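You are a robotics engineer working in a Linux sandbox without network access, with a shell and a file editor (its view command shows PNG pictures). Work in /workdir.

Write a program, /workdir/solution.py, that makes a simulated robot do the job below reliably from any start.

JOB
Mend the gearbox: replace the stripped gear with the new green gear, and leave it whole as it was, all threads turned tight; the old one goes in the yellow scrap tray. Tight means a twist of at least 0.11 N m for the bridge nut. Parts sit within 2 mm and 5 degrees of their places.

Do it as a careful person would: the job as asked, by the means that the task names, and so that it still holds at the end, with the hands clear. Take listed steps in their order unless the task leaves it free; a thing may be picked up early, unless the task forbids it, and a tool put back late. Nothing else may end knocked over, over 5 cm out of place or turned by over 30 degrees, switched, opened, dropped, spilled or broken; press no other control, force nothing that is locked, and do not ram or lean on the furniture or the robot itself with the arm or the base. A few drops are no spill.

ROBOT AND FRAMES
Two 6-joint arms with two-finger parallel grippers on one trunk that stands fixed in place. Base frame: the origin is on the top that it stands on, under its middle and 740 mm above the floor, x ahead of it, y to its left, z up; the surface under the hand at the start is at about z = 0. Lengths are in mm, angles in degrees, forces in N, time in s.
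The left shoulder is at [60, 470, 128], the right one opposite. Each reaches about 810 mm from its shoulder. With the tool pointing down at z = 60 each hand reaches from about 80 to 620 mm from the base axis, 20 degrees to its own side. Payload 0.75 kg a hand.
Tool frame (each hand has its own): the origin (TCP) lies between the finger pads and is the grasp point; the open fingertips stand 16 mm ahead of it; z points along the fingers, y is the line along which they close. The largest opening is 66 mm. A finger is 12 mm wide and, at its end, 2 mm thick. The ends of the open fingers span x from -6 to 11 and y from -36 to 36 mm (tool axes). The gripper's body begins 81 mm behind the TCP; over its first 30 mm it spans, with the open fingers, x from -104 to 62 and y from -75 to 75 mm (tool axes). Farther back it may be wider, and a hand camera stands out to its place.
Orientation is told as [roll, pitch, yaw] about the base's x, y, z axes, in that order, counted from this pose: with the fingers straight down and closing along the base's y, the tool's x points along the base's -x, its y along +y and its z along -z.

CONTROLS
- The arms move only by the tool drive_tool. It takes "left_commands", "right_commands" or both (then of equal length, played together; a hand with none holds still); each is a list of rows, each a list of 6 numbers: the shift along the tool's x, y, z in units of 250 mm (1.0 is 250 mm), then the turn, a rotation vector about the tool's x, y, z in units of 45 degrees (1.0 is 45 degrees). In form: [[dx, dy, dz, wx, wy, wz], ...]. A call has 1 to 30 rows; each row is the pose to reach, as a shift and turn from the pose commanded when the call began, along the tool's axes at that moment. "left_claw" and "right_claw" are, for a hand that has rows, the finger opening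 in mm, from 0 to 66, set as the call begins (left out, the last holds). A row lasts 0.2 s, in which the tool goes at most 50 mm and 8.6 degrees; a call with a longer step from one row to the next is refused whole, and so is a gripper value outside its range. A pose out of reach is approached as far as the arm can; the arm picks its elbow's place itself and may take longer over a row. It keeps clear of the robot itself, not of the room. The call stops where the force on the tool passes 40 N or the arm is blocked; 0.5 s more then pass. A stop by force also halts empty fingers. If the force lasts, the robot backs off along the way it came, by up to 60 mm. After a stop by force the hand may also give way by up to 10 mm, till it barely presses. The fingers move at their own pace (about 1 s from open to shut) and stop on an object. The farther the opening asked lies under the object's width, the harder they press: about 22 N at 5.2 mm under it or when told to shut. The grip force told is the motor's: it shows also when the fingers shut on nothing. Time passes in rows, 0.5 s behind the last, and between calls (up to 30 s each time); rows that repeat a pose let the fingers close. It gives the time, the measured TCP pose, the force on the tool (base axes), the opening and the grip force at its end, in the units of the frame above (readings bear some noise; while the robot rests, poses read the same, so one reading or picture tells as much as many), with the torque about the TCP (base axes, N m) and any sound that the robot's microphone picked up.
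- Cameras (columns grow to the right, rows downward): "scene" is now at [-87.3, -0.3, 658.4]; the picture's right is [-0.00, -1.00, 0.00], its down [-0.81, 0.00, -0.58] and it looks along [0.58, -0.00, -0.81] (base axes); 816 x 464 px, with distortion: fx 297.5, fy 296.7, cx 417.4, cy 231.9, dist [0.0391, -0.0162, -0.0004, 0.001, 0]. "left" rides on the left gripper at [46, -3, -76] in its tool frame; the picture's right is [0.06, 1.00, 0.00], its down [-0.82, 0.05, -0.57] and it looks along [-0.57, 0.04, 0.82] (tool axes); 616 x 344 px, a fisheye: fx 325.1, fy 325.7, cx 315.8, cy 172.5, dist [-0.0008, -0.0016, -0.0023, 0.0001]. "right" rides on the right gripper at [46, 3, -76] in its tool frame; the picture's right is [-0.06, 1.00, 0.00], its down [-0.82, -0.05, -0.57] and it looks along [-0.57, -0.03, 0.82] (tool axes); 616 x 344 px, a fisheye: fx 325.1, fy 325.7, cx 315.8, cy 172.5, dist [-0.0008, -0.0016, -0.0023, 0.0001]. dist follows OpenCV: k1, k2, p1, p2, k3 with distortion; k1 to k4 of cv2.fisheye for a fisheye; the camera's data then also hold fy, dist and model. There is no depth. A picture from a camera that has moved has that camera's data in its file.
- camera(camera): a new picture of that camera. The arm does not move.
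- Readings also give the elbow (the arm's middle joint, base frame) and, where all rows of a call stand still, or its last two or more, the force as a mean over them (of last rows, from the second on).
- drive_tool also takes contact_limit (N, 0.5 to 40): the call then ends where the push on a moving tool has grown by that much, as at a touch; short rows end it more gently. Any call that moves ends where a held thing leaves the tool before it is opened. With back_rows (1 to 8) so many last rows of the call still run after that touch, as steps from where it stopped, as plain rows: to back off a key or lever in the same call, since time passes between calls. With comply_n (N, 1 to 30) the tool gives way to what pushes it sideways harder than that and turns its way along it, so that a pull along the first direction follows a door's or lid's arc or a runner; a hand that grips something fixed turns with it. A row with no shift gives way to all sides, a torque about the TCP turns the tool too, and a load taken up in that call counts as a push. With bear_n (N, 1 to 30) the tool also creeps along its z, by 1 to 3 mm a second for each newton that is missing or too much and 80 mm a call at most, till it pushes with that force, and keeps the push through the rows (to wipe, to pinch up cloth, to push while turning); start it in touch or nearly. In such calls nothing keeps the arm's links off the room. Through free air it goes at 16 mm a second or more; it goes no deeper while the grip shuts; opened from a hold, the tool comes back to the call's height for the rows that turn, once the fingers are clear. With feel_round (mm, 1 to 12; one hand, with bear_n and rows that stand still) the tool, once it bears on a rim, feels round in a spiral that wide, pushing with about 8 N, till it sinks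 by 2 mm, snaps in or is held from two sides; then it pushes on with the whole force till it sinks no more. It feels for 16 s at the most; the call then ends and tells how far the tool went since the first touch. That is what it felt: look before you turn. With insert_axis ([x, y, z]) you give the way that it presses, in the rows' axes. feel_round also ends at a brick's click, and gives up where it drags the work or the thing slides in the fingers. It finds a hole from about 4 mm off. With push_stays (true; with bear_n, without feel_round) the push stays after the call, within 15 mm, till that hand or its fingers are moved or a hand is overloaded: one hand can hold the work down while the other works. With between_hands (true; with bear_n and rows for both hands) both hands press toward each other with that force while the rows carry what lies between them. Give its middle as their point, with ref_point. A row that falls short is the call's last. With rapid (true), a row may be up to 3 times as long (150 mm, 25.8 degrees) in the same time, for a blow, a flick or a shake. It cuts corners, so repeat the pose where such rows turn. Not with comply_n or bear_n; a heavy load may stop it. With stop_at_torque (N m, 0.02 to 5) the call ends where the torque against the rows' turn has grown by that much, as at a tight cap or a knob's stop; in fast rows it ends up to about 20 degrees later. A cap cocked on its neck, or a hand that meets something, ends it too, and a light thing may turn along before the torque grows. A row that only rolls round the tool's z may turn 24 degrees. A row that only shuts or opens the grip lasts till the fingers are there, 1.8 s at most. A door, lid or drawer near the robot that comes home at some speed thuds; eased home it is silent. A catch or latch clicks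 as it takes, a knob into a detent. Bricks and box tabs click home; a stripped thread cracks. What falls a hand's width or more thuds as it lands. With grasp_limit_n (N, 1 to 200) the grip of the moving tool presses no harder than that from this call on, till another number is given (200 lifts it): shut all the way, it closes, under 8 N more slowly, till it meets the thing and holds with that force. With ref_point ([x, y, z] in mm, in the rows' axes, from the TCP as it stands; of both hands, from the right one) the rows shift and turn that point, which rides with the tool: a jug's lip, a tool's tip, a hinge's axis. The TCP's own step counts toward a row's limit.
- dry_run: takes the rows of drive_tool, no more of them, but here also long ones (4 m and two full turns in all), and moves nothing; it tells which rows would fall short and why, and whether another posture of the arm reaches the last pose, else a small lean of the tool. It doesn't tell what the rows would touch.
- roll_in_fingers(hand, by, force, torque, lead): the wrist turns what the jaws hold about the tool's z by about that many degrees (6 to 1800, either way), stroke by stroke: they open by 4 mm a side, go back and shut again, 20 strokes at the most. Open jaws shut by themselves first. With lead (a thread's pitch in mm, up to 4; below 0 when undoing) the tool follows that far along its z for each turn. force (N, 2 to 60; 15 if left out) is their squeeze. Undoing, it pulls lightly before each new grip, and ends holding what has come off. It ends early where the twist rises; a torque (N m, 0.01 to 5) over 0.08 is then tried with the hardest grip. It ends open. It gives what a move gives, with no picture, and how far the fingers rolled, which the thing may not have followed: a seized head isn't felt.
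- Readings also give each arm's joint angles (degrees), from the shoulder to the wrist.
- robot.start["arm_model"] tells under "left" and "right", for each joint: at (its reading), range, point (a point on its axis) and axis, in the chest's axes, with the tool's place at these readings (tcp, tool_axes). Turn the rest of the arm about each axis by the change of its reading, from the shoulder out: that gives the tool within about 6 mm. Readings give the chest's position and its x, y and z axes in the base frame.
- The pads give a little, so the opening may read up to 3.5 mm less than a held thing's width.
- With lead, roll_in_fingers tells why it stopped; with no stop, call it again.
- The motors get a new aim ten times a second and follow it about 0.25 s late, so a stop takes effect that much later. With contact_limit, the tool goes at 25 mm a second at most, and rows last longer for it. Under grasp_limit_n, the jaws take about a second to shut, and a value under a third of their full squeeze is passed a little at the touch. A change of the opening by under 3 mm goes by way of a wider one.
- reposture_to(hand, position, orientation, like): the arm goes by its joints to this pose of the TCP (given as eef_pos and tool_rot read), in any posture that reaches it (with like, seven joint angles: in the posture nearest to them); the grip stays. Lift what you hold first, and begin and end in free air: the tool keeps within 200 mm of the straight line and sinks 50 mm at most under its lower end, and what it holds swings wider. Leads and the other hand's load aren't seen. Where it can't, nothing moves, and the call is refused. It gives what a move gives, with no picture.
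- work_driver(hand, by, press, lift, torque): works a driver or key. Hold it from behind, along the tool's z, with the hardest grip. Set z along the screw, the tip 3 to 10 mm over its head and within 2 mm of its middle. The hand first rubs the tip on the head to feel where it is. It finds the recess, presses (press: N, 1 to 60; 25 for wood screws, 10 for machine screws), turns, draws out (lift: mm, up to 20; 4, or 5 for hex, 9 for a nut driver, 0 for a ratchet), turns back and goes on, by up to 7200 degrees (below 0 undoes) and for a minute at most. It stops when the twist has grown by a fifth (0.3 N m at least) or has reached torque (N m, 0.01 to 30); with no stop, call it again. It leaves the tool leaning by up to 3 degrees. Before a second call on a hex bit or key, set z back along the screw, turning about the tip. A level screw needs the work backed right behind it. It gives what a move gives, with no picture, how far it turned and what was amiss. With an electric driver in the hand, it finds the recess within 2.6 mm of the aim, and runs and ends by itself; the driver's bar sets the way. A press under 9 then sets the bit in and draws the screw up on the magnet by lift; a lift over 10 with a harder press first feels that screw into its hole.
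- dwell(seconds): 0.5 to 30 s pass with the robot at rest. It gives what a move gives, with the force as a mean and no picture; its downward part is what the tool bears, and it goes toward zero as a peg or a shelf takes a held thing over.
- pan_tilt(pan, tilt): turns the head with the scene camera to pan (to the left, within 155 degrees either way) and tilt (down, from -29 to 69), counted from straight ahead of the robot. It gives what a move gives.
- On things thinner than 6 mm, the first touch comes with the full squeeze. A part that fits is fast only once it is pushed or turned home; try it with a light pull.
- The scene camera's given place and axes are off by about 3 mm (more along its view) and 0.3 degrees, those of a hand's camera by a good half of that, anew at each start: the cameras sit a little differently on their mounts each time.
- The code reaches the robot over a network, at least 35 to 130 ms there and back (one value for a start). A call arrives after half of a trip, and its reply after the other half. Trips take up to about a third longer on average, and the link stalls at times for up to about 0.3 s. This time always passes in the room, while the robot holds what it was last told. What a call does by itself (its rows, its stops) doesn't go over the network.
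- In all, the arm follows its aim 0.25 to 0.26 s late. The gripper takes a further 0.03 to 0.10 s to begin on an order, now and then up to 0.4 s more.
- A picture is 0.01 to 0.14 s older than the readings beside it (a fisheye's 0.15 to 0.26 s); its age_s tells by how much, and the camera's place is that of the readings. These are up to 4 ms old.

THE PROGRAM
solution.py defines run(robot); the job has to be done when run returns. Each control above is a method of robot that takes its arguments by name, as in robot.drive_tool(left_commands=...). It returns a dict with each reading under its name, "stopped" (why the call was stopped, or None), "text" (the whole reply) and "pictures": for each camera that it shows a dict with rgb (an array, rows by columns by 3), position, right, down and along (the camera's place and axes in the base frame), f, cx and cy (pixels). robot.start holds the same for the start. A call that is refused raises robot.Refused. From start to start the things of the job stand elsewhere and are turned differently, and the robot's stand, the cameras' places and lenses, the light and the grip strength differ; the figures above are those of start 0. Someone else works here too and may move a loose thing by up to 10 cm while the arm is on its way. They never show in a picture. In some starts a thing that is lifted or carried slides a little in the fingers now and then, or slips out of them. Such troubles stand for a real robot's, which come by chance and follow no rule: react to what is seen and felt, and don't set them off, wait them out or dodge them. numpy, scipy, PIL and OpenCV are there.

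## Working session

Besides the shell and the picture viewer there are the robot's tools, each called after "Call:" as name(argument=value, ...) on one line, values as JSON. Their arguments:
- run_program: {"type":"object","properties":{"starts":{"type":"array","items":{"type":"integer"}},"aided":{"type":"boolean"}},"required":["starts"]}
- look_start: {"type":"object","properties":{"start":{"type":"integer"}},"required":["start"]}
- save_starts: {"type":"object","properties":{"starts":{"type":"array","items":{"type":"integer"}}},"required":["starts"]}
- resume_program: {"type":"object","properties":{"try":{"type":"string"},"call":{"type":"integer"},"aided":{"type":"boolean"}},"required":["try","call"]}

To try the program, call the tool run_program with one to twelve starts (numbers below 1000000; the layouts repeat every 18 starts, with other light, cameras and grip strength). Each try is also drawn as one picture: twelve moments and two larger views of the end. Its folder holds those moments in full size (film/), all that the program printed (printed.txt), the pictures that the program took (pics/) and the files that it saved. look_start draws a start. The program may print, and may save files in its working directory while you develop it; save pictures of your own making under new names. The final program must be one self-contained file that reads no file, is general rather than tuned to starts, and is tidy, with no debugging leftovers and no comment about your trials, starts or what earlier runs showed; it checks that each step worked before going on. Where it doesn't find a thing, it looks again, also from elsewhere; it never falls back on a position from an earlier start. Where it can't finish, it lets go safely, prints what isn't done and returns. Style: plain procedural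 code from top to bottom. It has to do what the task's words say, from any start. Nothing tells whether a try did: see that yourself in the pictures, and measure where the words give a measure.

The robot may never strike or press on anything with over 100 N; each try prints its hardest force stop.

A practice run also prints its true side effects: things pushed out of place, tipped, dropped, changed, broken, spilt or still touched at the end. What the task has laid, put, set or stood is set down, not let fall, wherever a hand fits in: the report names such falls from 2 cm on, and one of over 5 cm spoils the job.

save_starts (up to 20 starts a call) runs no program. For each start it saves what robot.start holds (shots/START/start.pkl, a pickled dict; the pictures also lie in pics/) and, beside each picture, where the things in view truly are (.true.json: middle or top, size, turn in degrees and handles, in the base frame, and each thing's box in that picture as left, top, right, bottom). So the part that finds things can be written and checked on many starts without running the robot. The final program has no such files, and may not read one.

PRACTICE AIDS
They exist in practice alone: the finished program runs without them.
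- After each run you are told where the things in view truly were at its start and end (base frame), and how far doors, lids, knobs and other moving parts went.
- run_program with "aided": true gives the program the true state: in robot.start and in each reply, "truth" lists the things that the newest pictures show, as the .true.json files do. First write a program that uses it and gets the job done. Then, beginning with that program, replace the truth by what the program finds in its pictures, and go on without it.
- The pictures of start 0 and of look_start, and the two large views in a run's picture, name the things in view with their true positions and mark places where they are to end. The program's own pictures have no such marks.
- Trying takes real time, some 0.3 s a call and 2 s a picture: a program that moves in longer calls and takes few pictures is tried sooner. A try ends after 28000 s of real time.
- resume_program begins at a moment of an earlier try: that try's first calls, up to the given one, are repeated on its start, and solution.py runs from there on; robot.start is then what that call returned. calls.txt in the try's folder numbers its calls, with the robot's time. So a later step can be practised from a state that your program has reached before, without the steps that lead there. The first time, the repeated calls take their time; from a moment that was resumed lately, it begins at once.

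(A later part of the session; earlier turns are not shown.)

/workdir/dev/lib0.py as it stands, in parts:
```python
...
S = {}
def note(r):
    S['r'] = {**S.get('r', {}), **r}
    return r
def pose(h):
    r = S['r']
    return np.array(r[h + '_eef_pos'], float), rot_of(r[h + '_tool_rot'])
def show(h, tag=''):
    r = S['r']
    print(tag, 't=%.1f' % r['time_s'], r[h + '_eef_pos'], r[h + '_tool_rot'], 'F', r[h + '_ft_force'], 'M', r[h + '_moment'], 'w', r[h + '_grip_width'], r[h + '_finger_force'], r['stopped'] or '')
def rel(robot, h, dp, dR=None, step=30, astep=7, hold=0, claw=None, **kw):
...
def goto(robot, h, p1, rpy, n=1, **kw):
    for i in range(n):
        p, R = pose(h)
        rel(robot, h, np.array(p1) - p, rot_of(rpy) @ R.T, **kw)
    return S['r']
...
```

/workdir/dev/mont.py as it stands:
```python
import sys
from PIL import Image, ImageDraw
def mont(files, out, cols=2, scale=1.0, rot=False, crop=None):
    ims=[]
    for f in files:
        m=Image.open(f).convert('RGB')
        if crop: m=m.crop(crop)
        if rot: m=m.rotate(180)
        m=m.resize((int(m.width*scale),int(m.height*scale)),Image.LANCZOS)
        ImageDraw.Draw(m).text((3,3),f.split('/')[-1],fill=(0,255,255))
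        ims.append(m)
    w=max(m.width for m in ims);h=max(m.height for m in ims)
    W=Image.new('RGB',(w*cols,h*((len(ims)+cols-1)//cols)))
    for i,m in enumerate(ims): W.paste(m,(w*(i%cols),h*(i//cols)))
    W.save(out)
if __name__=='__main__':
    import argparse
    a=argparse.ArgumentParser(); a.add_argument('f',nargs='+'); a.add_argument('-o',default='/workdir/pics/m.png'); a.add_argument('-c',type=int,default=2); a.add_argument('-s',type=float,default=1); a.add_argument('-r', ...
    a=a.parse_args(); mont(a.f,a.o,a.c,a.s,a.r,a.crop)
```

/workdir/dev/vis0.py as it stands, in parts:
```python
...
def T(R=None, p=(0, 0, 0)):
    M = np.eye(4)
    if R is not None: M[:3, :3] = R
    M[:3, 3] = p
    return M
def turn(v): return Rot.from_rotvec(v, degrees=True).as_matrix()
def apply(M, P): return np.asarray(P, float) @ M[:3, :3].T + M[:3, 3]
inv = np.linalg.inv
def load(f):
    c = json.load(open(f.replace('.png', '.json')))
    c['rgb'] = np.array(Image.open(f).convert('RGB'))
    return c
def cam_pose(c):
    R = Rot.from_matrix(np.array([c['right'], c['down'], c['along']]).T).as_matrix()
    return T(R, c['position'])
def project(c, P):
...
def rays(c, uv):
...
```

View /workdir/pics/m.png

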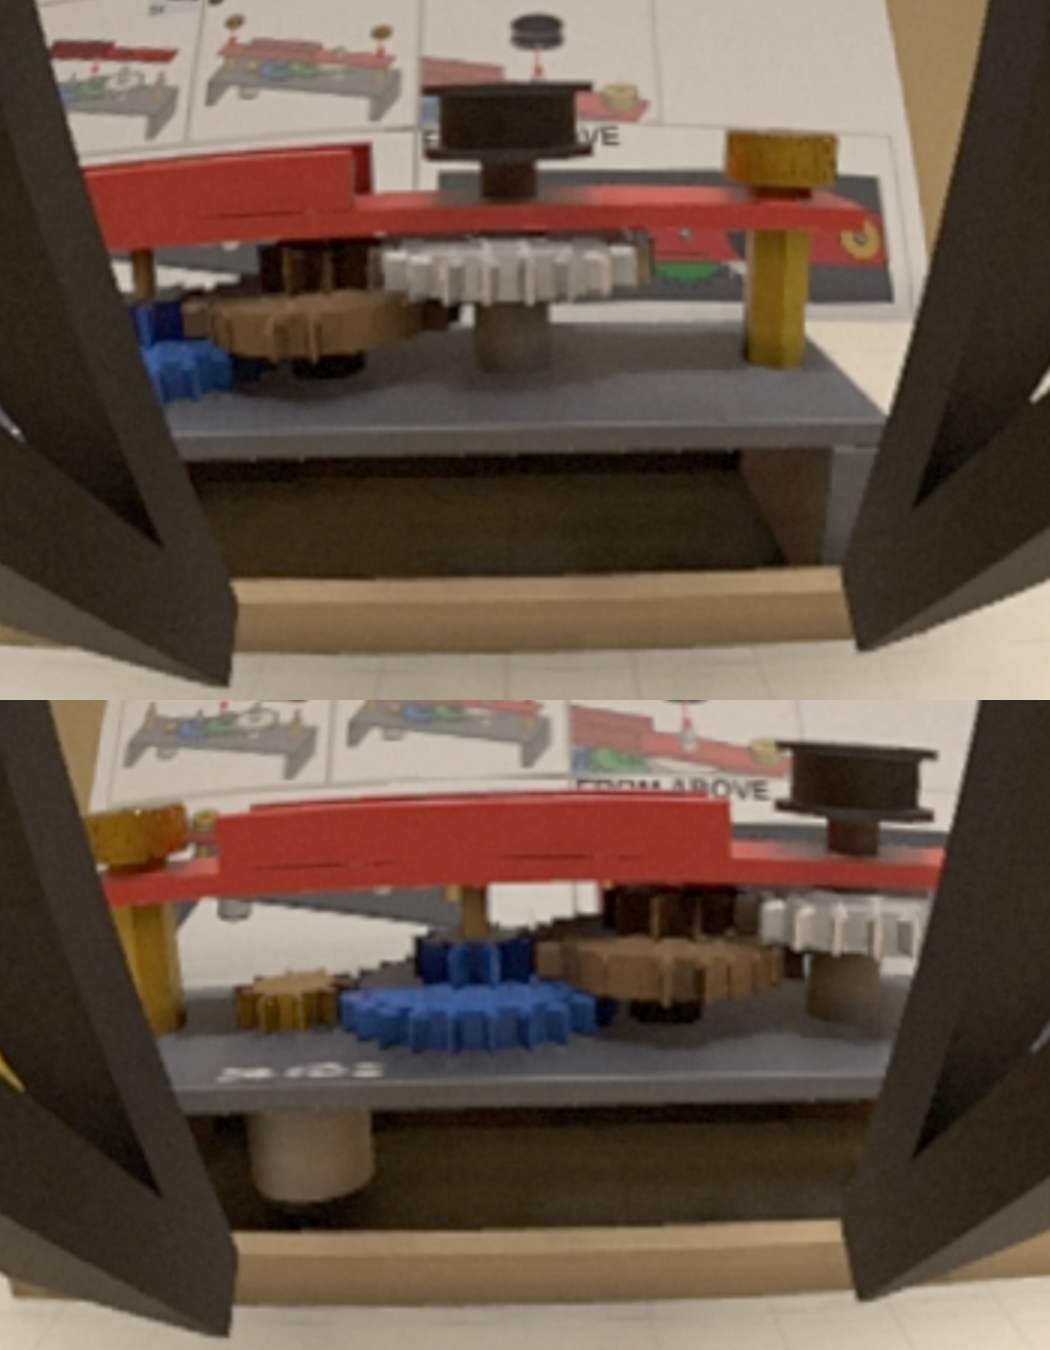

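```bash
cd /workdir; cat > dev/trk.py <<'EOF'
from vis0 import *
PALETTE = {'board': (190, 172, 140), 'wood': (160, 125, 80), 'frame': (66, 62, 62), 'red': (150, 32, 24), 'brass': (135, 92, 24),
           'steel': (140, 130, 118), 'blue': (30, 58, 120), 'green': (30, 90, 36), 'brown': (100, 64, 36), 'white': (175, 160, 145),
           'black': (36, 32, 30), 'yellow': (170, 120, 8), 'hole': (25, 18, 12)}
NAMES = list(PALETTE)
def ring(r, x=0, y=0, n=24, a=0):
    t = np.radians(a) + np.arange(n) * 2 * np.pi / n
    return np.c_[x + r * np.cos(t), y + r * np.sin(t)]
def rect(x0, x1, y0, y1): return np.array([[x0, y0], [x1, y0], [x1, y1], [x0, y1]], float)
def cog(n, root, tip, base, top):
    tooth = np.array([[np.sqrt(root ** 2 - base ** 2), -base], [tip, -top], [tip, top], [np.sqrt(root ** 2 - base ** 2), base]])
    return np.vstack([tooth @ turn([0, 0, 360 * i / n])[:2, :2].T for i in range(n)])
def prism(colour, z0, z1, *loops, sharp=True):
    a = np.vstack(loops); b = np.vstack([np.roll(l, -1, 0) for l in loops]); before = np.vstack([np.roll(l, 1, 0) for l in loops])
    return dict(colour=NAMES.index(colour) if colour else -1, z=(z0, z1), a=a, e=b - a, before=a - before, lo=a.min(0), hi=a.max(0), sharp=sharp and bool(colour))
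def cross(a, b): return a[..., 0] * b[..., 1] - a[..., 1] * b[..., 0]
def cast(things, D):
    """things: list of (prisms, pose in the camera's frame)."""
    depth = np.full(len(D), 1e9); colour = np.full(len(D), -1); owner = np.full(len(D), -1); k = -1
    for shape, M in things:
        o = -M[:3, 3] @ M[:3, :3]; d = D @ M[:3, :3]
        dz = np.where(np.abs(d[:, 2]) < 1e-6, 1e-6, d[:, 2])
        for p in shape:
            k += 1
            t = (np.array(p['z']) - o[2]) / dz[:, None]
            ta, tb = np.maximum(t.min(1), 0), t.max(1)
            A, B = o[:2] + d[:, :2] * ta[:, None], o[:2] + d[:, :2] * tb[:, None]
            i = np.flatnonzero((tb > 0) & (ta < depth) & (np.minimum(A, B) < p['hi']).all(1) & (np.maximum(A, B) > p['lo']).all(1))
            if not len(i): continue
            w = p['a'] - o[:2]; den = cross(d[i, None, :2], p['e']) + 1e-12
            t, s = cross(w, p['e']) / den, cross(w, d[i, None, :2]) / den
            ahead = (s >= 0) & (s < 1) & (t > ta[i, None])
            hit = np.where(ahead.sum(1) % 2 == 1, ta[i], np.where(ahead, t, 1e9).min(1))
            ok = (hit <= tb[i]) & (hit < depth[i])
            depth[i[ok]], colour[i[ok]], owner[i[ok]] = hit[ok], p['colour'], k
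    return depth, colour, owner
def outline(shape, M, gap=2.5):
    """Points and tangents on the rims and upright edges of a shape, and the prism of each."""
    o = -M[:3, 3] @ M[:3, :3]; P, D, K = [], [], []
    for k, p in enumerate(shape):
        if not p['sharp']: continue
        L = np.linalg.norm(p['e'], axis=1); n = np.ceil(L / gap).astype(int)
        i = np.repeat(np.arange(len(n)), n); s = (np.arange(n.sum()) - np.repeat(n.cumsum() - n, n) + .5) / n[i]
        xy = p['a'][i] + s[:, None] * p['e'][i]; e = np.c_[p['e'][i] / L[i, None], np.zeros(len(i))]
        for z in p['z']:
            P.append(np.c_[xy, np.full(len(xy), z)]); D.append(e)
        edge = p['a'][cross(p['a'] - o[:2], p['e']) * cross(p['a'] - o[:2], p['before']) < 0]
        n = int(np.ceil((p['z'][1] - p['z'][0]) / gap))
        for z in np.linspace(*p['z'], 2 * n + 1)[1::2]:
            P.append(np.c_[edge, np.full(len(edge), z)]); D.append(np.tile([0, 0, 1.], (len(edge), 1)))
        K += [k] * (sum(map(len, P)) - len(K))
    return np.vstack(P), np.vstack(D), np.array(K)
def place(c, M, P, D):
    uv = project(c, apply(M, P)); t = project(c, apply(M, P + .1 * D)) - uv
    t /= np.linalg.norm(t, axis=1, keepdims=True) + 1e-9
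    return uv, np.c_[-t[:, 1], t[:, 0]]
def visible(c, shape, M, others, mask=None):
    P, D, K = outline(shape, M)
    uv, n = place(c, M, P, D); h, w = c['rgb'].shape[:2]
    ok = (uv[:, 0] > 4) & (uv[:, 0] < w - 5) & (uv[:, 1] > 4) & (uv[:, 1] < h - 5) & (apply(M, P)[:, 2] > 10)
    if mask is not None: ok[ok] = ~mask[uv[ok, 1].astype(int), uv[ok, 0].astype(int)]
    P, D, K, uv, n = P[ok], D[ok], K[ok], uv[ok], n[ok]
    off = np.array([-2.5, -.3, .3, 2.5])
    depth, colour, owner = (a.reshape(4, -1) for a in cast([(shape, M)] + others, rays(c, (uv + off[:, None, None] * n).reshape(-1, 2))))
    near = ((owner[1:3] == K) & (np.abs(depth[1:3] - np.linalg.norm(apply(M, P), axis=1)) < 3)).any(0)
    ok = near & (colour[1] != colour[2]) & (colour[0] == colour[1]) & (colour[2] == colour[3]) & (colour.min(0) >= 0)
    return P[ok], D[ok], colour[1, ok], colour[2, ok], K[ok]
MIX = np.array([[1 / 3, 1 / 3, 1 / 3], [1, -1, 0], [.5, .5, -1]])
def tone(rgb): return (np.log(np.asarray(rgb, np.float32) + 12) @ MIX.T).astype(np.float32)
TONES = tone(list(PALETTE.values()))
SPREAD = np.array([.55, .16, .22], np.float32)
def sample(img, uv):
    return cv2.remap(img, uv[..., 0].astype(np.float32), uv[..., 1].astype(np.float32), cv2.INTER_CUBIC, borderMode=cv2.BORDER_REPLICATE)
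def prep(c):
    if 'tone' not in c:
        c['soft'] = cv2.GaussianBlur(c['rgb'].astype(np.float32), (0, 0), .7)
        c['tone'] = tone(c['soft'])
def like(t, k): return 1 / (1 + (((t - TONES[k]) / SPREAD) ** 2).sum(-1) / 3)
def find_edges(c, uv, n, A, B, reach):
    s = np.arange(-reach - 3, reach + 3.1, .5)
    pts = uv[:, None] + s[:, None] * n[:, None]
    rgb = sample(c['soft'], pts).clip(0, 255); t = tone(rgb)
    want = (TONES[B] - TONES[A]) / SPREAD ** 2; want /= np.linalg.norm(want * SPREAD, axis=1, keepdims=True)
    g = ((t[:, 2:] - t[:, :-2]) * want[:, None]).sum(-1)[:, 4:-4]
    peak = (g[:, 1:-1] >= g[:, :-2]) & (g[:, 1:-1] > g[:, 2:])
    fit = like(t[:, 2:-10], A[:, None]) * like(t[:, 10:-2], B[:, None])
    score = peak * np.clip(g[:, 1:-1], 0, .6) * fit / (1 + (s[6:-6] / reach) ** 2)
    j = score.argmax(1) + 6; i = np.arange(len(j))
    win = rgb[i[:, None], j[:, None] + np.arange(-4, 5)]
    d = win[:, -1] - win[:, 0]
    f = (((win - win[:, :1]) * d[:, None]).sum(-1) / ((d * d).sum(-1)[:, None] + 1e-6)).clip(0, 1)
    return s[j] + (4.5 - f.sum(1)) * .5, score[i, j - 6]
def nudge(M, x, pivot):
    c = apply(M, pivot); R = turn(x[3:])
    return T(R, c + x[:3] - R @ c) @ M
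def coarse(c, shape, M, others, mask, reach):
    P, D, A, B, K = visible(c, shape, M, others, mask)
    if len(P) < 12: return M
    k = max(1, len(P) // 300); P, D, A, B = P[::k], D[::k], A[::k], B[::k]
    uv, n = place(c, M, P, D)
    maps = np.stack([like(c['tone'], k) for k in range(len(NAMES))])
    if mask is not None: maps *= ~mask
    maps = np.pad(maps, ((0, 0), (reach + 4,) * 2, (reach + 4,) * 2)); total = 0
    for a, b, ka, kb in zip(np.rint(uv - 2.5 * n).astype(int) + 4, np.rint(uv + 2.5 * n).astype(int) + 4, A, B):
        at = lambda q, k: maps[k, q[1]:q[1] + 2 * reach + 1, q[0]:q[0] + 2 * reach + 1]
        total = total + np.maximum(at(a, ka) * at(b, kb) - at(a, kb) * at(b, ka), 0)
    total = cv2.GaussianBlur(total, (0, 0), 1.5)
    y, x = np.unravel_index(total.argmax(), total.shape); mid = np.median(uv, 0)
    a, b = rays(c, np.array([mid, mid + [x - reach, y - reach]]))
    return T(turn(np.degrees(np.cross(a, b)))) @ M
def track(c, shape, M0, others=(), mask=None, search=0, steps=(10, 7, 4, 3, 2), slack=(10, 5), pivot=None, rigid=(), info=None):
    prep(c); M = M0; others = list(others)
    env = lambda M: others + [(s, M @ N) for s, N in rigid]
    if search: M = coarse(c, shape, M, env(M), mask, search)
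    prior = np.repeat(1 / np.array(slack, float), 3) if len(slack) == 2 else 1 / np.array(slack, float); moved = np.zeros(6)
    for k, reach in enumerate(steps):
        if k % 2 == 0: P, D, A, B, K = visible(c, shape, M, env(M), mask)
        if len(P) < 12: return M0, 0, 0
        if k == 0 and pivot is None: pivot = P.mean(0)
        uv, n = place(c, M, P, D)
        off, score = find_edges(c, uv, n, A, B, reach)
        J = np.stack([((project(c, apply(nudge(M, e * .01, pivot), P)) - uv) * n).sum(1) / .01 for e in np.eye(6)], 1)
        x = np.zeros(6); w0 = np.clip(score / .12, 0, 1) * (score > .02)
        for scale in reach * np.array([1, .6, .4, .3, .25]):
            w = w0 / (1 + ((off - J @ x) / scale) ** 2) ** 2 * .25
            H = J.T @ (w[:, None] * J) + np.diag(prior ** 2)
            x = np.linalg.solve(H, J.T @ (w * off) - prior ** 2 * moved)
        moved += x; M = nudge(M, x, pivot)
    res = off - J @ x; good = (np.abs(res) < 1) & (w0 > 0)
    if info is not None: info.update(P=P, D=D, A=A, B=B, K=K, uv=uv, n=n, off=off, res=res, w0=w0, good=good, cov=inv(H))
    return M, good.mean(), good.sum()
def overlay(c, infos, k=2):
    m = cv2.resize((255 * (c['rgb'] / 255.) ** .7).astype('uint8'), None, fx=k, fy=k, interpolation=cv2.INTER_CUBIC)
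    for f in infos:
        if not f: continue
        for p, g in zip(f['uv'] + (f['off'] - f['res'])[:, None] * f['n'], f['good']):
            cv2.circle(m, tuple(np.rint((p + .5) * k - .5).astype(int).tolist()), 1, (0, 255, 0) if g else (255, 0, 255), -1)
    return m[::-1, ::-1] if c['model'] == 'fisheye' else m
EOF
cat > dev/t1.py <<'EOF'
from trk import *
import glob,time
PINS=(27.3,-7.1,-41.5)
BOARD=[prism('board',0,18,rect(-145,175,-340,340),sharp=False)]
FRAME=[prism('frame',50,54,rect(-32,32,-103,103)),prism('frame',18,50,rect(-32,32,-103,-97),rect(-32,32,97,103)),
       prism('wood',18,26,rect(-39,39,-110,110),rect(-33,33,-104,104),sharp=False),prism(None,18,19,rect(-33,33,-104,104))]
for y in (-90,90): FRAME+=[prism('brass',54,81,ring(5.5,0,y,6),sharp=False),prism('brass',88,97,ring(10,0,y),ring(2.6,0,y,12))]
FRAME+=[prism('red',81,85,rect(-13,13,-102,102)),prism('red',85,95,rect(-13,-10,-18,68),rect(10,13,-18,68)),prism('black',92,105,ring(15,0,PINS[2]))]
for y,z in zip(PINS,(54,62,70)): FRAME+=[prism(None,z,z+8,ring(26,0,y))]
G=T(None,[350,-40,0]); out=[]
for f in sorted(glob.glob('/workdir/runs/003_start1/pics/0[2-6]*_right.png')):
    c=load(f); C=cam_pose(c); M0=inv(C)@G; t=time.time()
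    mask=cv2.dilate(cv2.morphologyEx((c['rgb'].max(2)<50).astype('uint8'),cv2.MORPH_OPEN,np.ones((9,9))),np.ones((5,5)))>0
    mask[:,230:370]=False
    i={}; M,q,n=track(c,FRAME,M0,mask=mask,search=40,rigid=[(BOARD,np.eye(4))],info=i)
    Ct=G@inv(M); X=T(Rot.from_matrix(np.array([[-.0559,.9984,0.0],[-.824,-.0461,-.5646],[-.5637,-.0316,.8254]]).T).as_matrix(),[46,3,-76])
    print(f[-13:],'%.2f %d'%(q,n),'cam',C[:3,3],'dcam',Ct[:3,3]-C[:3,3],'drot',Rot.from_matrix(Ct[:3,:3]@C[:3,:3].T).as_rotvec(degrees=True),'dtcp',(Ct@inv(X))[:3,3]-(C@inv(X))[:3,3],'%.2fs'%(time.time()-t))
    out.append(overlay(c,[i]))
Image.fromarray(np.vstack([np.hstack([out[0],out[1]]),np.hstack([out[5],out[6]]),np.hstack([out[-1],out[-2]])])).resize((1848,1548)).save('/workdir/pics/m.png')
EOF
cd dev; python3 t1.py
```

```text
021_right.png 0.88 254 cam [305.5 -36.7 273.1] dcam [-0.84 -6.54  2.52] drot [2.11 1.24 3.54] dtcp [-2.42 -0.9   1.48] 0.18s
025_right.png 0.85 207 cam [303.3 -56.6 220. ] dcam [ 0.93 -5.56  3.72] drot [2.15 2.36 2.83] dtcp [-2.2  -0.43  1.83] 0.15s
028_right.png 0.71 145 cam [ 304.9 -127.8  201.2] dcam [-1.19 -6.29  2.12] drot [2.65 1.05 2.44] dtcp [-2.55 -0.81  1.25] 0.14s
031_right.png 0.73 207 cam [303.5 -78.7 207.2] dcam [ 0.58 -6.62  3.29] drot [2.34 1.97 2.67] dtcp [-2.02 -1.38  1.71] 0.15s
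035_right.png 0.78 174 cam [305.   -5.4 201.6] dcam [ 1.85 -8.1   3.96] drot [2.58 2.39 3.25] dtcp [-1.3  -2.1   2.05] 0.14s
038_right.png 0.92 172 cam [347.9 -85.2 225.9] dcam [ 3.6  -3.59 -1.56] drot [2.45 1.92 3.35] dtcp [-1.73 -0.37  0.5 ] 0.13s
042_right.png 0.90 166 cam [ 347.8 -127.5  206.2] dcam [ 3.7  -3.48 -0.65] drot [2.33 1.92 2.75] dtcp [-1.13 -0.45  1.33] 0.13s
045_right.png 0.89 278 cam [ 347.4 -176.4  201.6] dcam [ 2.05 -3.64 -1.4 ] drot [2.54 1.43 2.55] dtcp [-1.97 -0.3   0.73] 0.15s
050_right.png 0.96 45 cam [ 333.3 -297.9  145. ] dcam [ 1.12 -4.2   1.37] drot [2.23 1.1  1.72] dtcp [-1.77 -1.24  3.22] 0.09s
053_right.png 0.00 0 cam [ 287.2 -248.6  144.4] dcam [ 0. -0. -0.] drot [0. 0. 0.] dtcp [ 0. -0. -0.] 0.01s
058_right.png 0.55 43 cam [179.1 -76.8 105.6] dcam [-5.9  -9.58 -0.73] drot [-0.23  2.49  0.72] dtcp [-7.48 -8.72 -4.24] 0.12s
061_right.png 0.31 16 cam [177.9 -15.  105.9] dcam [ 0.63  0.69 -0.24] drot [ 0.46  2.99 -1.24] dtcp [-1.39 -0.75 -4.48] 0.11s
```

View /workdir/pics/m.png

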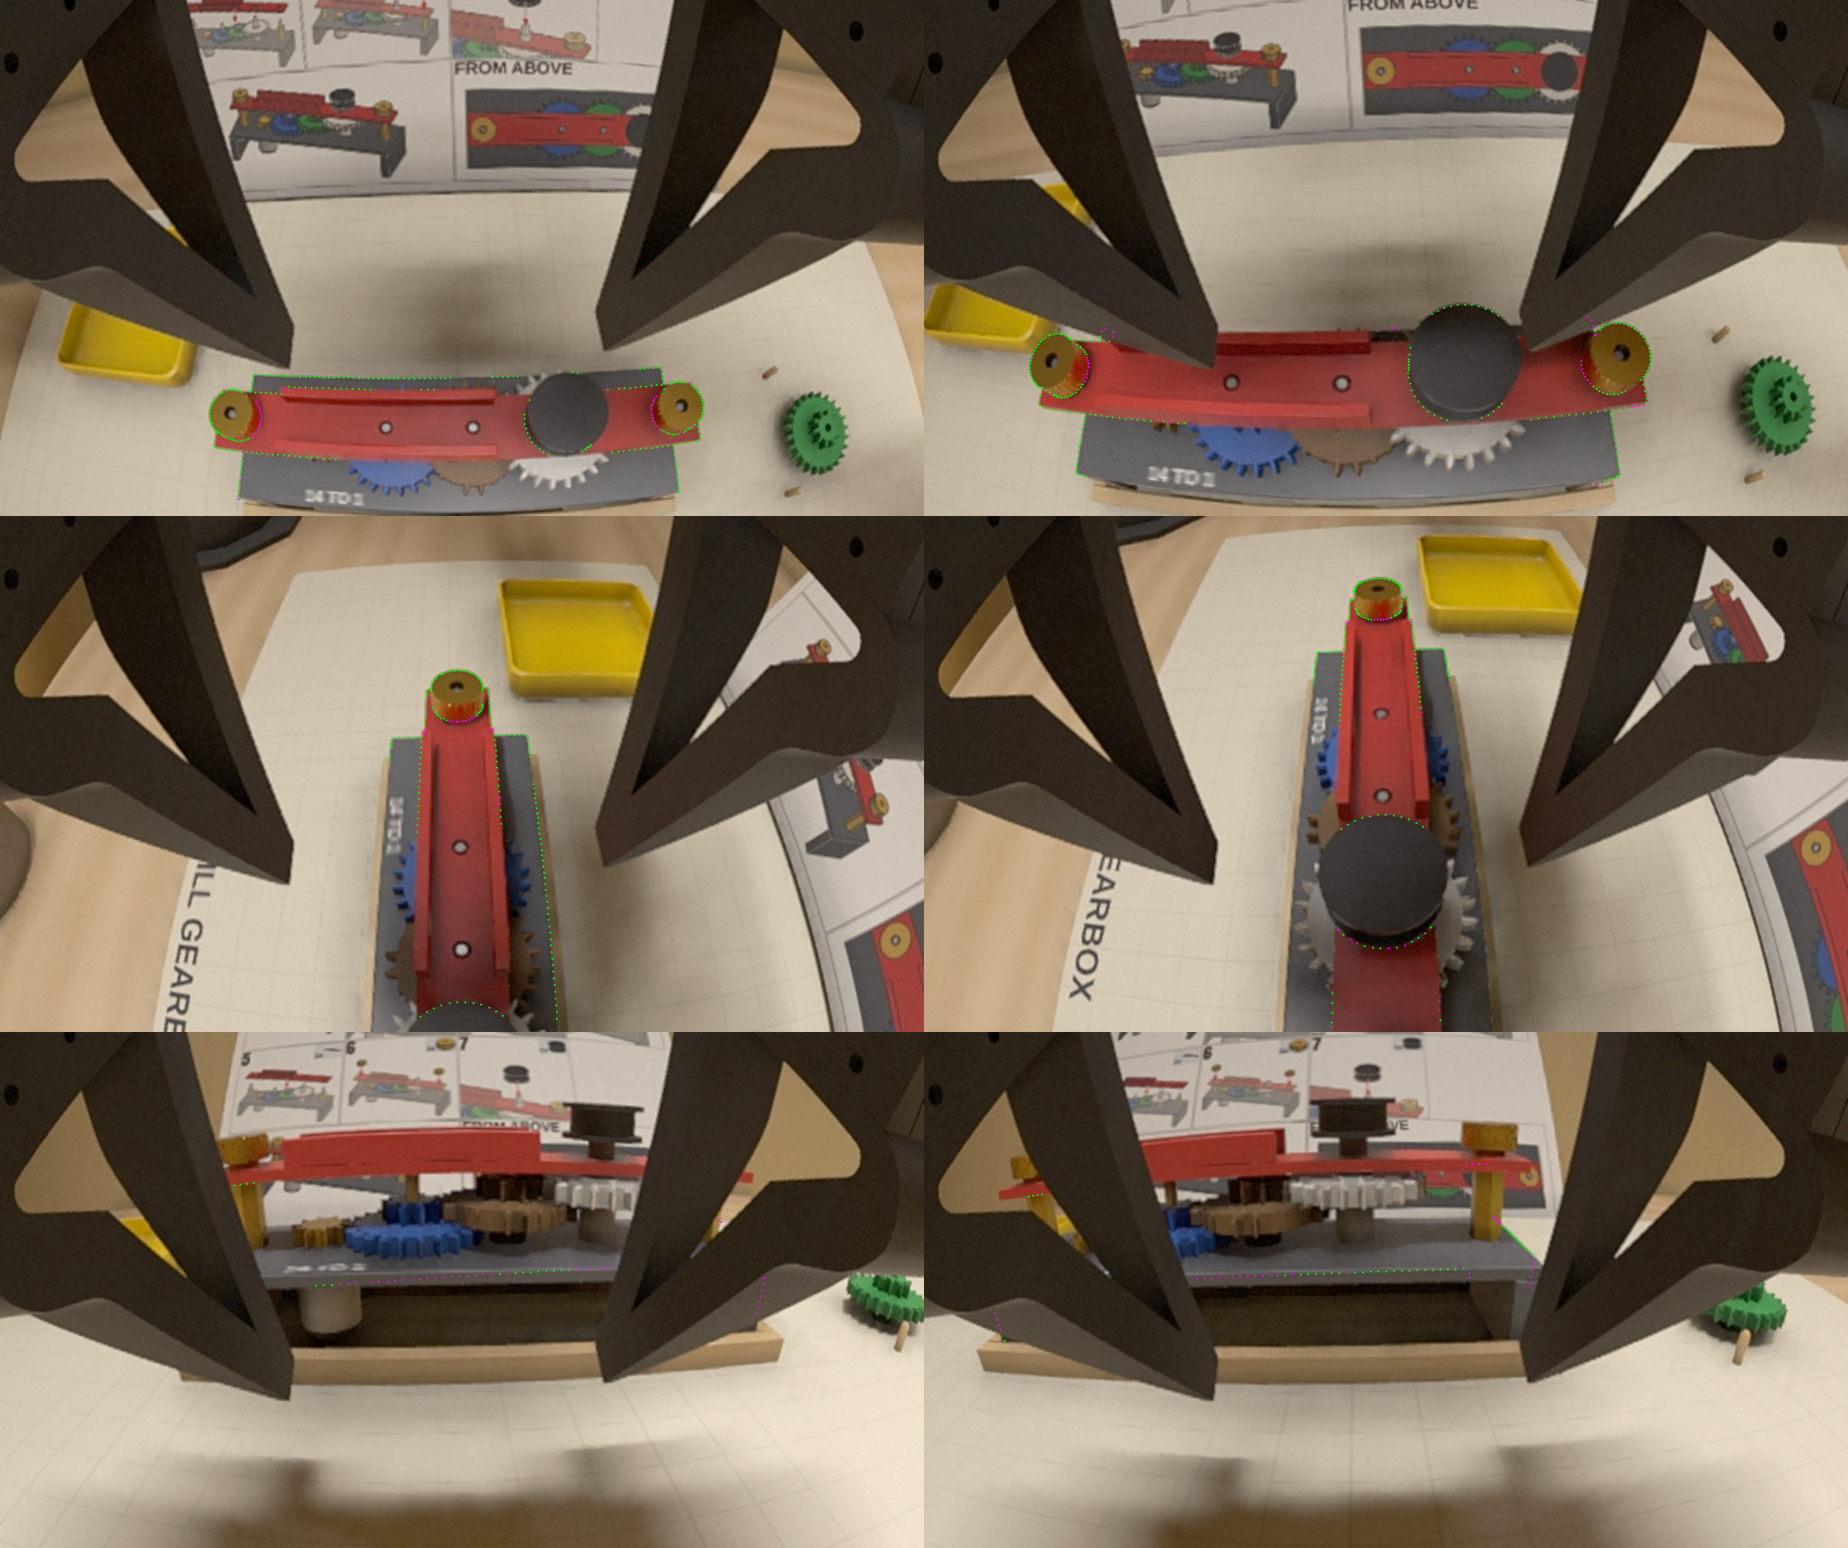

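```bash
cd /workdir; cat dev/lib0.py > solution.py; cat >> solution.py <<'EOF'
def run(robot):
    note(robot.start)
    log=[]
    goto(robot,'left',[250,200,90],[0,0,0],n=2)
    goto(robot,'right',[200,-200,90],[0,0,0],n=2)
    for w in (66,52,38,26,20,10,0):
        for h in ('left','right'):
            rel(robot,h,[0,0,0],claw=w,hold=3); show(h,'claw %d'%w)
            robot.camera(camera=h)
    h='right'
    goto(robot,h,[220,-200,150],[0,0,0],claw=66)
    goto(robot,h,[350,-47,140],[0,0,0],n=2)
    cmd=np.zeros(3); p0=pose(h)[0]
    def st(d,tag='',**k):
        nonlocal cmd
        rel(robot,h,d,**k); cmd=cmd+d; r=S['r']
        print(tag,'cmd',cmd,'got',pose(h)[0]-p0,r[h+'_tool_rot'],'F',r[h+'_ft_force'],r[h+'_joint angles'])
    for ax in range(3):
        for s in [1]*6+[-1]*12+[1]*6:
            st(np.eye(3)[ax]*s*1.5)
        print()
    for i in range(3):
        note(robot.dwell(seconds=1)); print('dwell',pose(h)[0]-p0,S['r'][h+'_ft_force'])
EOF
```

```text
(no output)
```

Call:
run_program(starts=[1])

```text
start 1: the program ran to its end; ended at 95 s after 110 calls; force stops 0; side effects: none; picture: runs/004_start1/film.png
truly, at the start (base frame, mm): blue gear middle [350.0, -13.0, 62.0], turned -90.0 degrees; green gear middle [336.0, -252.0, 30.0], turned -56.0 degrees; white gear middle [350.0, -81.0, 77.0], turned -90.0 degrees; bearing bridge middle [350.0, -40.0, 88.0], turned -90.0 degrees; bridge nut middle [350.0, 50.0, 91.0], turned -90.0 degrees; bridge nut middle [350.0, -130.0, 91.0], turned -90.0 degrees; output pulley middle [350.0, -81.0, 99.0], turned -90.0 degrees; stripped gear middle [350.0, -47.0, 66.0], turned -90.0 degrees; yellow scrap tray top [435.0, 175.0, 22.0], turned -90.0 degrees; motor pinion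 middle [350.0, 22.0, 59.0], turned to 0.0 degrees (shut 0.0, open 360.0); gearbox frame middle [350.0, -40.0, 56.0], turned -90.0 degrees; yellow scrap tray middle [435.0, 175.0, 29.0], turned -90.0 degrees; cream project board middle [365.0, -40.0, 16.0], turned -90.0 degrees; gearbox leaflet middle [635.0, -40.0, 133.0], turned -90.0 degrees
truly, at the end (base frame, mm): blue gear middle [350.0, -13.0, 62.0], turned -90.0 degrees; green gear middle [336.0, -252.0, 30.0], turned -56.0 degrees; white gear middle [350.0, -81.0, 77.0], turned -90.0 degrees; bearing bridge middle [350.0, -40.0, 88.0], turned -90.0 degrees; bridge nut middle [350.0, 50.0, 91.0], turned -90.0 degrees; bridge nut middle [350.0, -130.0, 91.0], turned -90.0 degrees; output pulley middle [350.0, -81.0, 99.0], turned -90.0 degrees; stripped gear middle [350.0, -47.0, 66.0], turned -90.0 degrees; yellow scrap tray top [435.0, 175.0, 22.0], turned -90.0 degrees; gearbox frame middle [350.0, -40.0, 56.0], turned -90.0 degrees; motor pinion middle [350.0, 22.0, 59.0], turned to 0.0 degrees (shut 0.0, open 360.0); cream project board middle [365.0, -40.0, 16.0], turned -90.0 degrees; yellow scrap tray middle [435.0, 175.0, 29.0], turned -90.0 degrees; gearbox leaflet middle [635.0, -40.0, 133.0], turned -90.0 degrees
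truly, parts that move: motor pinion turns from 0 (shut) to 360 (open) degrees: 0 at the start, 0 to 0 on the way, 0 at the end
.2] [55.2, 33.8, 0.0, 56.3, 0.2, 90.1, 55.0]
 cmd [0.  0.  7.5] got [ 3.2 -0.4  5.1] [0.0, 0.2, 0.1] F [-4.6, -5.9, -2.3] [55.2, 33.8, 0.0, 55.9, 0.2, 90.4, 55.0]
 cmd [0. 0. 9.] got [ 3.  -0.5  5.3] [0.0, 0.2, 0.1] F [-4.7, -5.2, -2.2] [55.2, 33.8, 0.0, 55.9, 0.2, 90.5, 55.1]
 cmd [0.  0.  7.5] got [ 3.  -0.4  5.4] [0.0, 0.2, 0.1] F [-3.6, -5.1, -1.3] [55.2, 33.8, 0.0, 55.9, 0.2, 90.5, 55.1]
 cmd [0. 0. 6.] got [3.3 0.1 5.4] [0.1, 0.1, 0.1] F [-1.4, -1.7, 0.4] [55.2, 33.8, 0.0, 55.8, 0.2, 90.3, 55.1]
 cmd [0.  0.  4.5] got [4.1 1.1 5.2] [0.4, -0.1, 0.1] F [0.6, 2.1, 2.3] [55.2, 33.8, 0.0, 55.9, 0.2, 89.9, 55.1]
 cmd [0. 0. 3.] got [4.4 1.8 4.6] [0.5, -0.1, 0.1] F [2.2, 2.1, 1.9] [55.2, 33.8, 0.0, 56.0, 0.2, 89.7, 55.1]
 cmd [0.  0.  1.5] got [4.6 1.9 3.7] [0.6, -0.2, 0.1] F [2.1, 1.9, 1.6] [55.2, 33.8, 0.0, 56.2, 0.2, 89.5, 55.1]
 cmd [0. 0. 0.] got [4.2 1.9 1.6] [0.5, -0.1, 0.1] F [2.3, 2.5, 1.8] [55.2, 33.8, 0.0, 56.5, 0.2, 89.2, 55.1]
 cmd [ 0.   0.  -1.5] got [4.5 2.1 0.9] [0.6, -0.2, 0.1] F [0.4, 2.6, 1.2] [55.2, 33.8, 0.0, 56.7, 0.2, 88.9, 55.1]
 cmd [ 0.  0. -3.] got [ 4.3  1.8 -1.3] [0.6, -0.2, 0.1] F [1.6, 1.6, 2.0] [55.2, 33.8, 0.0, 57.1, 0.2, 88.5, 55.1]
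 cmd [ 0.   0.  -4.5] got [ 4.1  1.7 -3.3] [0.4, -0.1, 0.1] F [2.5, 2.8, 1.2] [55.2, 33.9, 0.0, 57.4, 0.2, 88.3, 55.1]
 cmd [ 0.  0. -6.] got [ 4.5  2.2 -3.7] [0.6, -0.2, 0.1] F [1.7, 1.9, 1.8] [55.2, 33.9, 0.0, 57.6, 0.2, 88.0, 55.1]
 cmd [ 0.   0.  -7.5] got [ 3.8  1.7 -6.7] [0.5, -0.1, 0.1] F [1.3, 1.0, 1.1] [55.2, 33.9, 0.0, 58.2, 0.2, 87.6, 55.1]
 cmd [ 0.  0. -9.] got [ 3.9  1.8 -6.8] [0.5, -0.1, 0.1] F [1.0, 1.2, 1.1] [55.3, 33.9, 0.0, 58.2, 0.2, 87.5, 55.1]
 cmd [ 0.   0.  -7.5] got [ 3.9  1.8 -7. ] [0.5, -0.1, 0.1] F [-1.0, -2.4, -0.6] [55.3, 33.9, 0.0, 58.2, 0.2, 87.5, 55.1]
 cmd [ 0.  0. -6.] got [ 3.3  0.7 -7.4] [0.2, 0.1, 0.1] F [-3.2, -3.2, -1.4] [55.3, 33.9, 0.0, 58.2, 0.2, 87.9, 55.1]
 cmd [ 0.   0.  -4.5] got [ 2.6 -0.2 -7.2] [0.0, 0.3, 0.1] F [-4.1, -5.9, -0.6] [55.3, 33.9, 0.0, 58.1, 0.2, 88.2, 55.1]
 cmd [ 0.  0. -3.] got [ 2.6 -0.1 -6.2] [-0.1, 0.3, 0.1] F [-3.8, -6.0, -2.3] [55.3, 33.9, 0.0, 58.0, 0.2, 88.4, 55.1]
 cmd [ 0.   0.  -1.5] got [ 2.5  0.  -4.9] [-0.1, 0.3, 0.1] F [-4.6, -5.5, -1.9] [55.3, 33.9, 0.0, 57.7, 0.2, 88.7, 55.1]
 cmd [0. 0. 0.] got [ 2.4  0.  -3.7] [-0.1, 0.3, 0.1] F [-3.6, -5.6, -1.9] [55.3, 33.9, 0.0, 57.4, 0.2, 88.9, 55.1]

dwell [ 2.5  0.2 -3.4] [-3.0, -4.7, -1.7]
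dwell [ 2.5  0.4 -3.2] [-3.2, -4.9, -2.3]
dwell [ 3.   0.6 -3.1] [-3.5, -4.1, -1.6]
```

```bash
cd /workdir; head -64 runs/004_start1/printed.txt | sed 's/, 0.0, / /; s/,//g' | awk 'NR<=14 || NR%1==0' | cut -c1-150; python3 dev/mont.py $(ls runs/004_start1/pics/0*_right.png | sed -n '2p;4p;6p;8p') $(ls runs/004_start1/pics/0*_left.png | sed -n '2p;8p') -r -s 1.3
```

```text
claw 66 t=6.9 [248.2 200.5 89.5] [0.1 -0.2] F [3.2 -2.4 -0.9] M [0.01 0.02 -0.06] w 66.0 0.0 
claw 66 t=8.4 [198.9 -199.8 88.9] [0.3 -0.1 -0.1] F [2.2 3.8 1.0] M [-0.06 -0.04] w 66.0 0.0 
claw 52 t=10.0 [248.2 200.3 89.5] [-0.3 -0.3 -0.2] F [2.1 -2.8 -1.3] M [0.06 -0.02 -0.01] w 52.0 0.1 
claw 52 t=11.7 [198.9 -199.9 88.5] [0.2 -0.1 -0.1] F [0.1 2.2 -0.4] M [0.02 -0.05 -0.03] w 52.0 0.1 
claw 38 t=13.4 [248.5 200.6 89.6] [-0.2 -0.4 -0.3] F [3.4 -2.8 0.4] M [0.02 0.09 -0.04] w 38.0 0.0 
claw 38 t=15.0 [198.8 -200.1 88.5] [0.2 -0.1 -0.1] F [0.9 2.1 -0.5] M [0.03 -0.02 0.01] w 38.0 0.0 
claw 26 t=16.7 [247.8 200.8 89.8] [-0.1 -0.3 -0.2] F [0.8 -0.5 -0.4] M [-0.02 -0.05 0.0] w 26.0 0.1 
claw 26 t=18.4 [198.6 -200.3 88.5] [0.2 -0.1 -0.1] F [1.0 2.4 -0.4] M [0.01 -0.01 0.03] w 26.0 0.1 
claw 20 t=20.0 [248.1 201.1 89.8] [-0.1 -0.5 -0.2] F [2.9 -1.7 0.1] M [0.04 0.04 -0.03] w 20.0 0.1 
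claw 20 t=21.7 [198.4 -200.6 88.9] [0.2 -0.1 -0.1] F [0.7 2.2 -1.5] M [0.01 -0.03 0.02] w 20.0 0.1 
claw 10 t=23.4 [247.7 201.3 89.9] [0.0 -0.4 -0.2] F [0.1 0.3 -0.5] M [-0.04 -0.05 -0.01] w 10.0 0.1 
claw 10 t=25.0 [198.3 -200.8 88.9] [0.2 -0.1 -0.1] F [0.9 2.0 -0.3] M [0.02 -0.01 -0.04] w 10.0 0.0 
claw 0 t=26.7 [247.3 201.5 90.1] [0.0 -0.3 -0.2] F [0.0 0.4] M [-0.05 -0.02 0.01] w 0.0 25.7 
claw 0 t=28.8 [198.2 -200.9 89.0] [0.2 -0.1 -0.1] F [0.0 0.6 0.3] M [0.03 -0.01 0.02] w 0.0 26.2 
 cmd [1.5 0.  0. ] got [ 1.1  1.3 -0.4] [0.1 0.1 0.1] F [-5.0 -5.9 -2.7] [55.5 33.7 57.1 0.1 89.2 55.3]
 cmd [3. 0. 0.] got [ 2.7  1.4 -0.6] [0.1 0.1 0.1] F [-5.5 -5.9 -1.9] [55.4 34.0 56.8 0.1 89.3 55.2]
 cmd [4.5 0.  0. ] got [ 4.6  1.3 -1.1] [0.0 0.1 0.1] F [-4.1 -6.3 -2.0] [55.2 34.3 56.2 0.2 89.5 55.1]
 cmd [6. 0. 0.] got [ 5.6  1.5 -1.7] [0.0 0.1 0.1] F [-5.5 -6.8 -1.8] [55.1 34.5 56.0 0.2 89.6 55.0]
 cmd [7.5 0.  0. ] got [ 8.   1.7 -1.8] [0.0 0.1 0.1] F [-4.2 -6.0 -2.4] [54.9 34.9 55.3 0.2 89.9 54.8]
 cmd [9. 0. 0.] got [ 9.1  0.8 -1.5] [0.0 0.2 0.0] F [-5.0 -6.1 -2.5] [54.8 34.9 55.3 0.2 89.9 54.7]
 cmd [7.5 0.  0. ] got [ 9.2  0.8 -1.5] [0.0 0.2 0.0] F [-2.8 -2.5 -0.3] [54.8 34.9 55.3 0.2 89.9 54.7]
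 cmd [6. 0. 0.] got [ 9.2  0.9 -1.5] [0.0 0.1 0.0] F [-2.6 -3.4 0.2] [54.8 35.0 55.2 0.2 89.9 54.7]
 cmd [4.5 0.  0. ] got [ 9.2  0.9 -1.5] [0.0 0.1 0.0] F [0.4 -1.2 0.5] [54.8 35.0 55.2 0.2 89.9 54.7]
 cmd [3. 0. 0.] got [ 9.1  1.8 -1.8] [0.2 0.0] F [2.0 3.3 1.6] [54.8 35.0 0.0 55.3 0.2 89.7 54.7]
 cmd [1.5 0.  0. ] got [ 7.1  1.6 -6. ] [-0.1 0.3 0.1] F [3.5 4.6 1.7] [55.0 34.9 56.1 0.2 89.2 54.9]
 cmd [0. 0. 0.] got [ 5.9  2.3 -5.9] [-0.1 0.3 0.1] F [3.2 4.6 0.5] [55.1 34.9 56.1 0.2 89.2 55.0]
 cmd [-1.5  0.   0. ] got [ 4.7  2.2 -7.2] [-0.3 0.4 0.1] F [4.8 5.8 1.2] [55.2 34.9 56.4 0.2 89.1 55.1]
 cmd [-3.  0.  0.] got [  3.7   1.3 -10. ] [-0.5 0.5 0.1] F [4.6 7.2 0.6] [55.3 34.8 57.2 0.2 88.8 55.1]
 cmd [-4.5  0.   0. ] got [ 1.4  1.  -9.6] [-0.5 0.5 0.1] F [5.6 7.4 1.3] [55.5 34.4 57.8 0.2 88.6 55.3]
 cmd [-6.  0.  0.] got [  0.3   1.8 -10. ] [-0.5 0.5 0.1] F [4.6 6.1 2.3] [55.6 34.4 57.9 0.2 88.5 55.5]
 cmd [-7.5  0.   0. ] got [-1.   1.5 -9.3] [-0.5 0.5 0.1] F [6.3 6.7 0.9] [55.7 34.2 58.1 0.2 88.5 55.6]
 cmd [-9.  0.  0.] got [-2.2  2.2 -9.6] [-0.5 0.5 0.1] F [4.9 6.9 2.4] [55.9 34.1 58.2 0.2 88.4 55.7]
 cmd [-7.5  0.   0. ] got [-2.6  1.8 -9.5] [-0.5 0.5 0.1] F [2.5 5.2 0.2] [55.9 34.0 58.4 0.2 88.3 55.7]
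 cmd [-6.  0.  0.] got [-3.   1.5 -9.3] [-0.6 0.6 0.1] F [0.9 -0.8 -1.2] [55.9 34.0 58.4 0.2 88.5 55.7]
 cmd [-4.5  0.   0. ] got [-2.7  1.6 -8.2] [-0.5 0.6 0.1] F [-3.3 -2.8 -2.7] [55.9 34.0 58.3 0.2 88.6 55.7]
 cmd [-3.  0.  0.] got [-2.   2.3 -5.8] [-0.4 0.4 0.1] F [-3.0 -3.5 -3.0] [55.9 34.0 57.7 0.2 88.9 55.7]
 cmd [-1.5  0.   0. ] got [-1.1  2.5 -4.6] [-0.2 0.4 0.1] F [-3.5 -4.6 -2.5] [55.8 34.0 57.5 0.2 88.9 55.6]
 cmd [0. 0. 0.] got [-0.2  1.6 -4.5] [-0.2 0.3 0.1] F [-3.4 -4.4 -2.4] [55.6 34.0 57.5 0.2 88.9 55.5]

 cmd [0.  1.5 0. ] got [ 1.   2.9 -1.3] [0.1 0.1 0.1] F [-5.0 -6.1 -2.8] [55.6 34.1 56.7 0.2 89.2 55.5]
 cmd [0. 3. 0.] got [ 1.6  4.  -1.7] [0.1 0.1 0.1] F [-5.3 -8.1 -2.5] [55.6 34.4 56.2 0.2 89.4 55.5]
 cmd [0.  4.5 0. ] got [ 1.9  4.5 -2. ] [0.0 0.2 0.1] F [-4.2 -6.1 -1.4] [55.6 34.6 55.9 0.2 89.5 55.5]
 cmd [0. 6. 0.] got [ 2.3  4.7 -1.2] [0.0 0.2 0.1] F [-4.8 -7.2 -2.2] [55.6 34.7 55.6 0.2 89.8 55.5]
 cmd [0.  7.5 0. ] got [ 3.   6.1 -1.6] [0.1 0.2 0.1] F [-4.5 -6.8 -2.0] [55.6 35.1 55.0 0.2 89.9 55.5]
 cmd [0. 9. 0.] got [ 3.3  7.4 -1.3] [0.1 0.1 0.1] F [-4.1 -6.7 -1.9] [55.7 35.4 54.3 0.2 90.3 55.6]
 cmd [0.  7.5 0. ] got [ 3.3  7.5 -1.2] [0.1 0.1 0.1] F [-4.3 -5.7 -0.8] [55.7 35.5 54.3 0.2 90.3 55.6]
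 cmd [0. 6. 0.] got [ 3.4  7.8 -1.2] [0.1 0.1 0.1] F [1.4 1.9 1.7] [55.7 35.5 54.3 0.2 90.2 55.6]
 cmd [0.  4.5 0. ] got [ 3.   7.4 -4.5] [0.0 0.2 0.1] F [3.0 5.1 1.7] [55.7 35.4 55.0 0.2 89.7 55.6]
 cmd [0. 3. 0.] got [ 2.7  6.5 -5.8] [-0.2 0.3 0.1] F [5.0 5.5 0.6] [55.7 35.4 55.2 0.2 89.7 55.6]
 cmd [0.  1.5 0. ] got [ 1.9  5.7 -9.1] [-0.4 0.5 0.1] F [4.2 7.2 1.5] [55.7 35.4 55.9 0.2 89.4 55.6]
 cmd [0. 0. 0.] got [  1.6   5.2 -10. ] [-0.5 0.5 0.1] F [4.6 8.4 1.8] [55.7 35.3 56.2 0.2 89.2 55.6]
 cmd [ 0.  -1.5  0. ] got [  0.9   3.5 -10.7] [-0.5 0.5 0.1] F [5.0 7.1 1.4] [55.6 34.9 57.1 0.2 88.7 55.5]
 cmd [ 0. -3.  0.] got [  1.4   1.2 -10.1] [-0.5 0.5 0.1] F [4.9 7.7 1.6] [55.4 34.5 57.7 0.2 88.5 55.3]
 cmd [ 0.  -4.5  0. ] got [ 1.  -0.2 -9.7] [-0.5 0.5 0.1] F [4.6 7.7 0.4] [55.4 34.1 58.3 0.2 88.3 55.3]
 cmd [ 0. -6.  0.] got [  0.8  -1.4 -10. ] [-0.5 0.5 0.1] F [4.1 7.2 0.3] [55.4 33.8 58.8 0.2 88.1 55.2]
 cmd [ 0.  -7.5  0. ] got [  1.3  -2.6 -10.2] [-0.5 0.5 0.1] F [4.4 7.3 0.2] [55.2 33.6 59.2 0.2 87.9 55.1]
 cmd [ 0. -9.  0.] got [ 0.4 -4.  -9.5] [-0.5 0.6 0.1] F [4.3 7.1 1.0] [55.2 33.3 59.7 0.2 87.8 55.0]
 cmd [ 0.  -7.5  0. ] got [ 0.4 -4.1 -9.4] [-0.5 0.6 0.1] F [2.5 4.9 0.0] [55.2 33.2 59.7 0.2 87.8 55.0]
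 cmd [ 0. -6.  0.] got [ 0.5 -4.1 -9.3] [-0.5 0.6 0.1] F [1.4 1.8 -0.9] [55.2 33.2 59.7 0.2 87.8 55.0]
 cmd [ 0.  -4.5  0. ] got [ 0.6 -4.1 -8.1] [-0.5 0.6 0.1] F [-2.2 -3.1 -2.9] [55.2 33.2 59.4 0.2 88.1 55.0]
 cmd [ 0. -3.  0.] got [ 1.3 -3.5 -5.5] [-0.3 0.4 0.1] F [-3.9 -4.7 -2.8] [55.2 33.2 59.0 0.2 88.3 55.0]
 cmd [ 0.  -1.5  0. ] got [ 2.5 -1.7 -1.8] [0.1 0.1 0.1] F [-4.5 -6.7 -1.8] [55.2 33.3 58.2 0.2 88.6 55.0]
 cmd [0. 0. 0.] got [ 3.3 -0.3 -1.6] [0.1 0.2 0.1] F [-4.4 -6.3 -1.0] [55.2 33.7 57.4 0.2 88.9 55.0]
```

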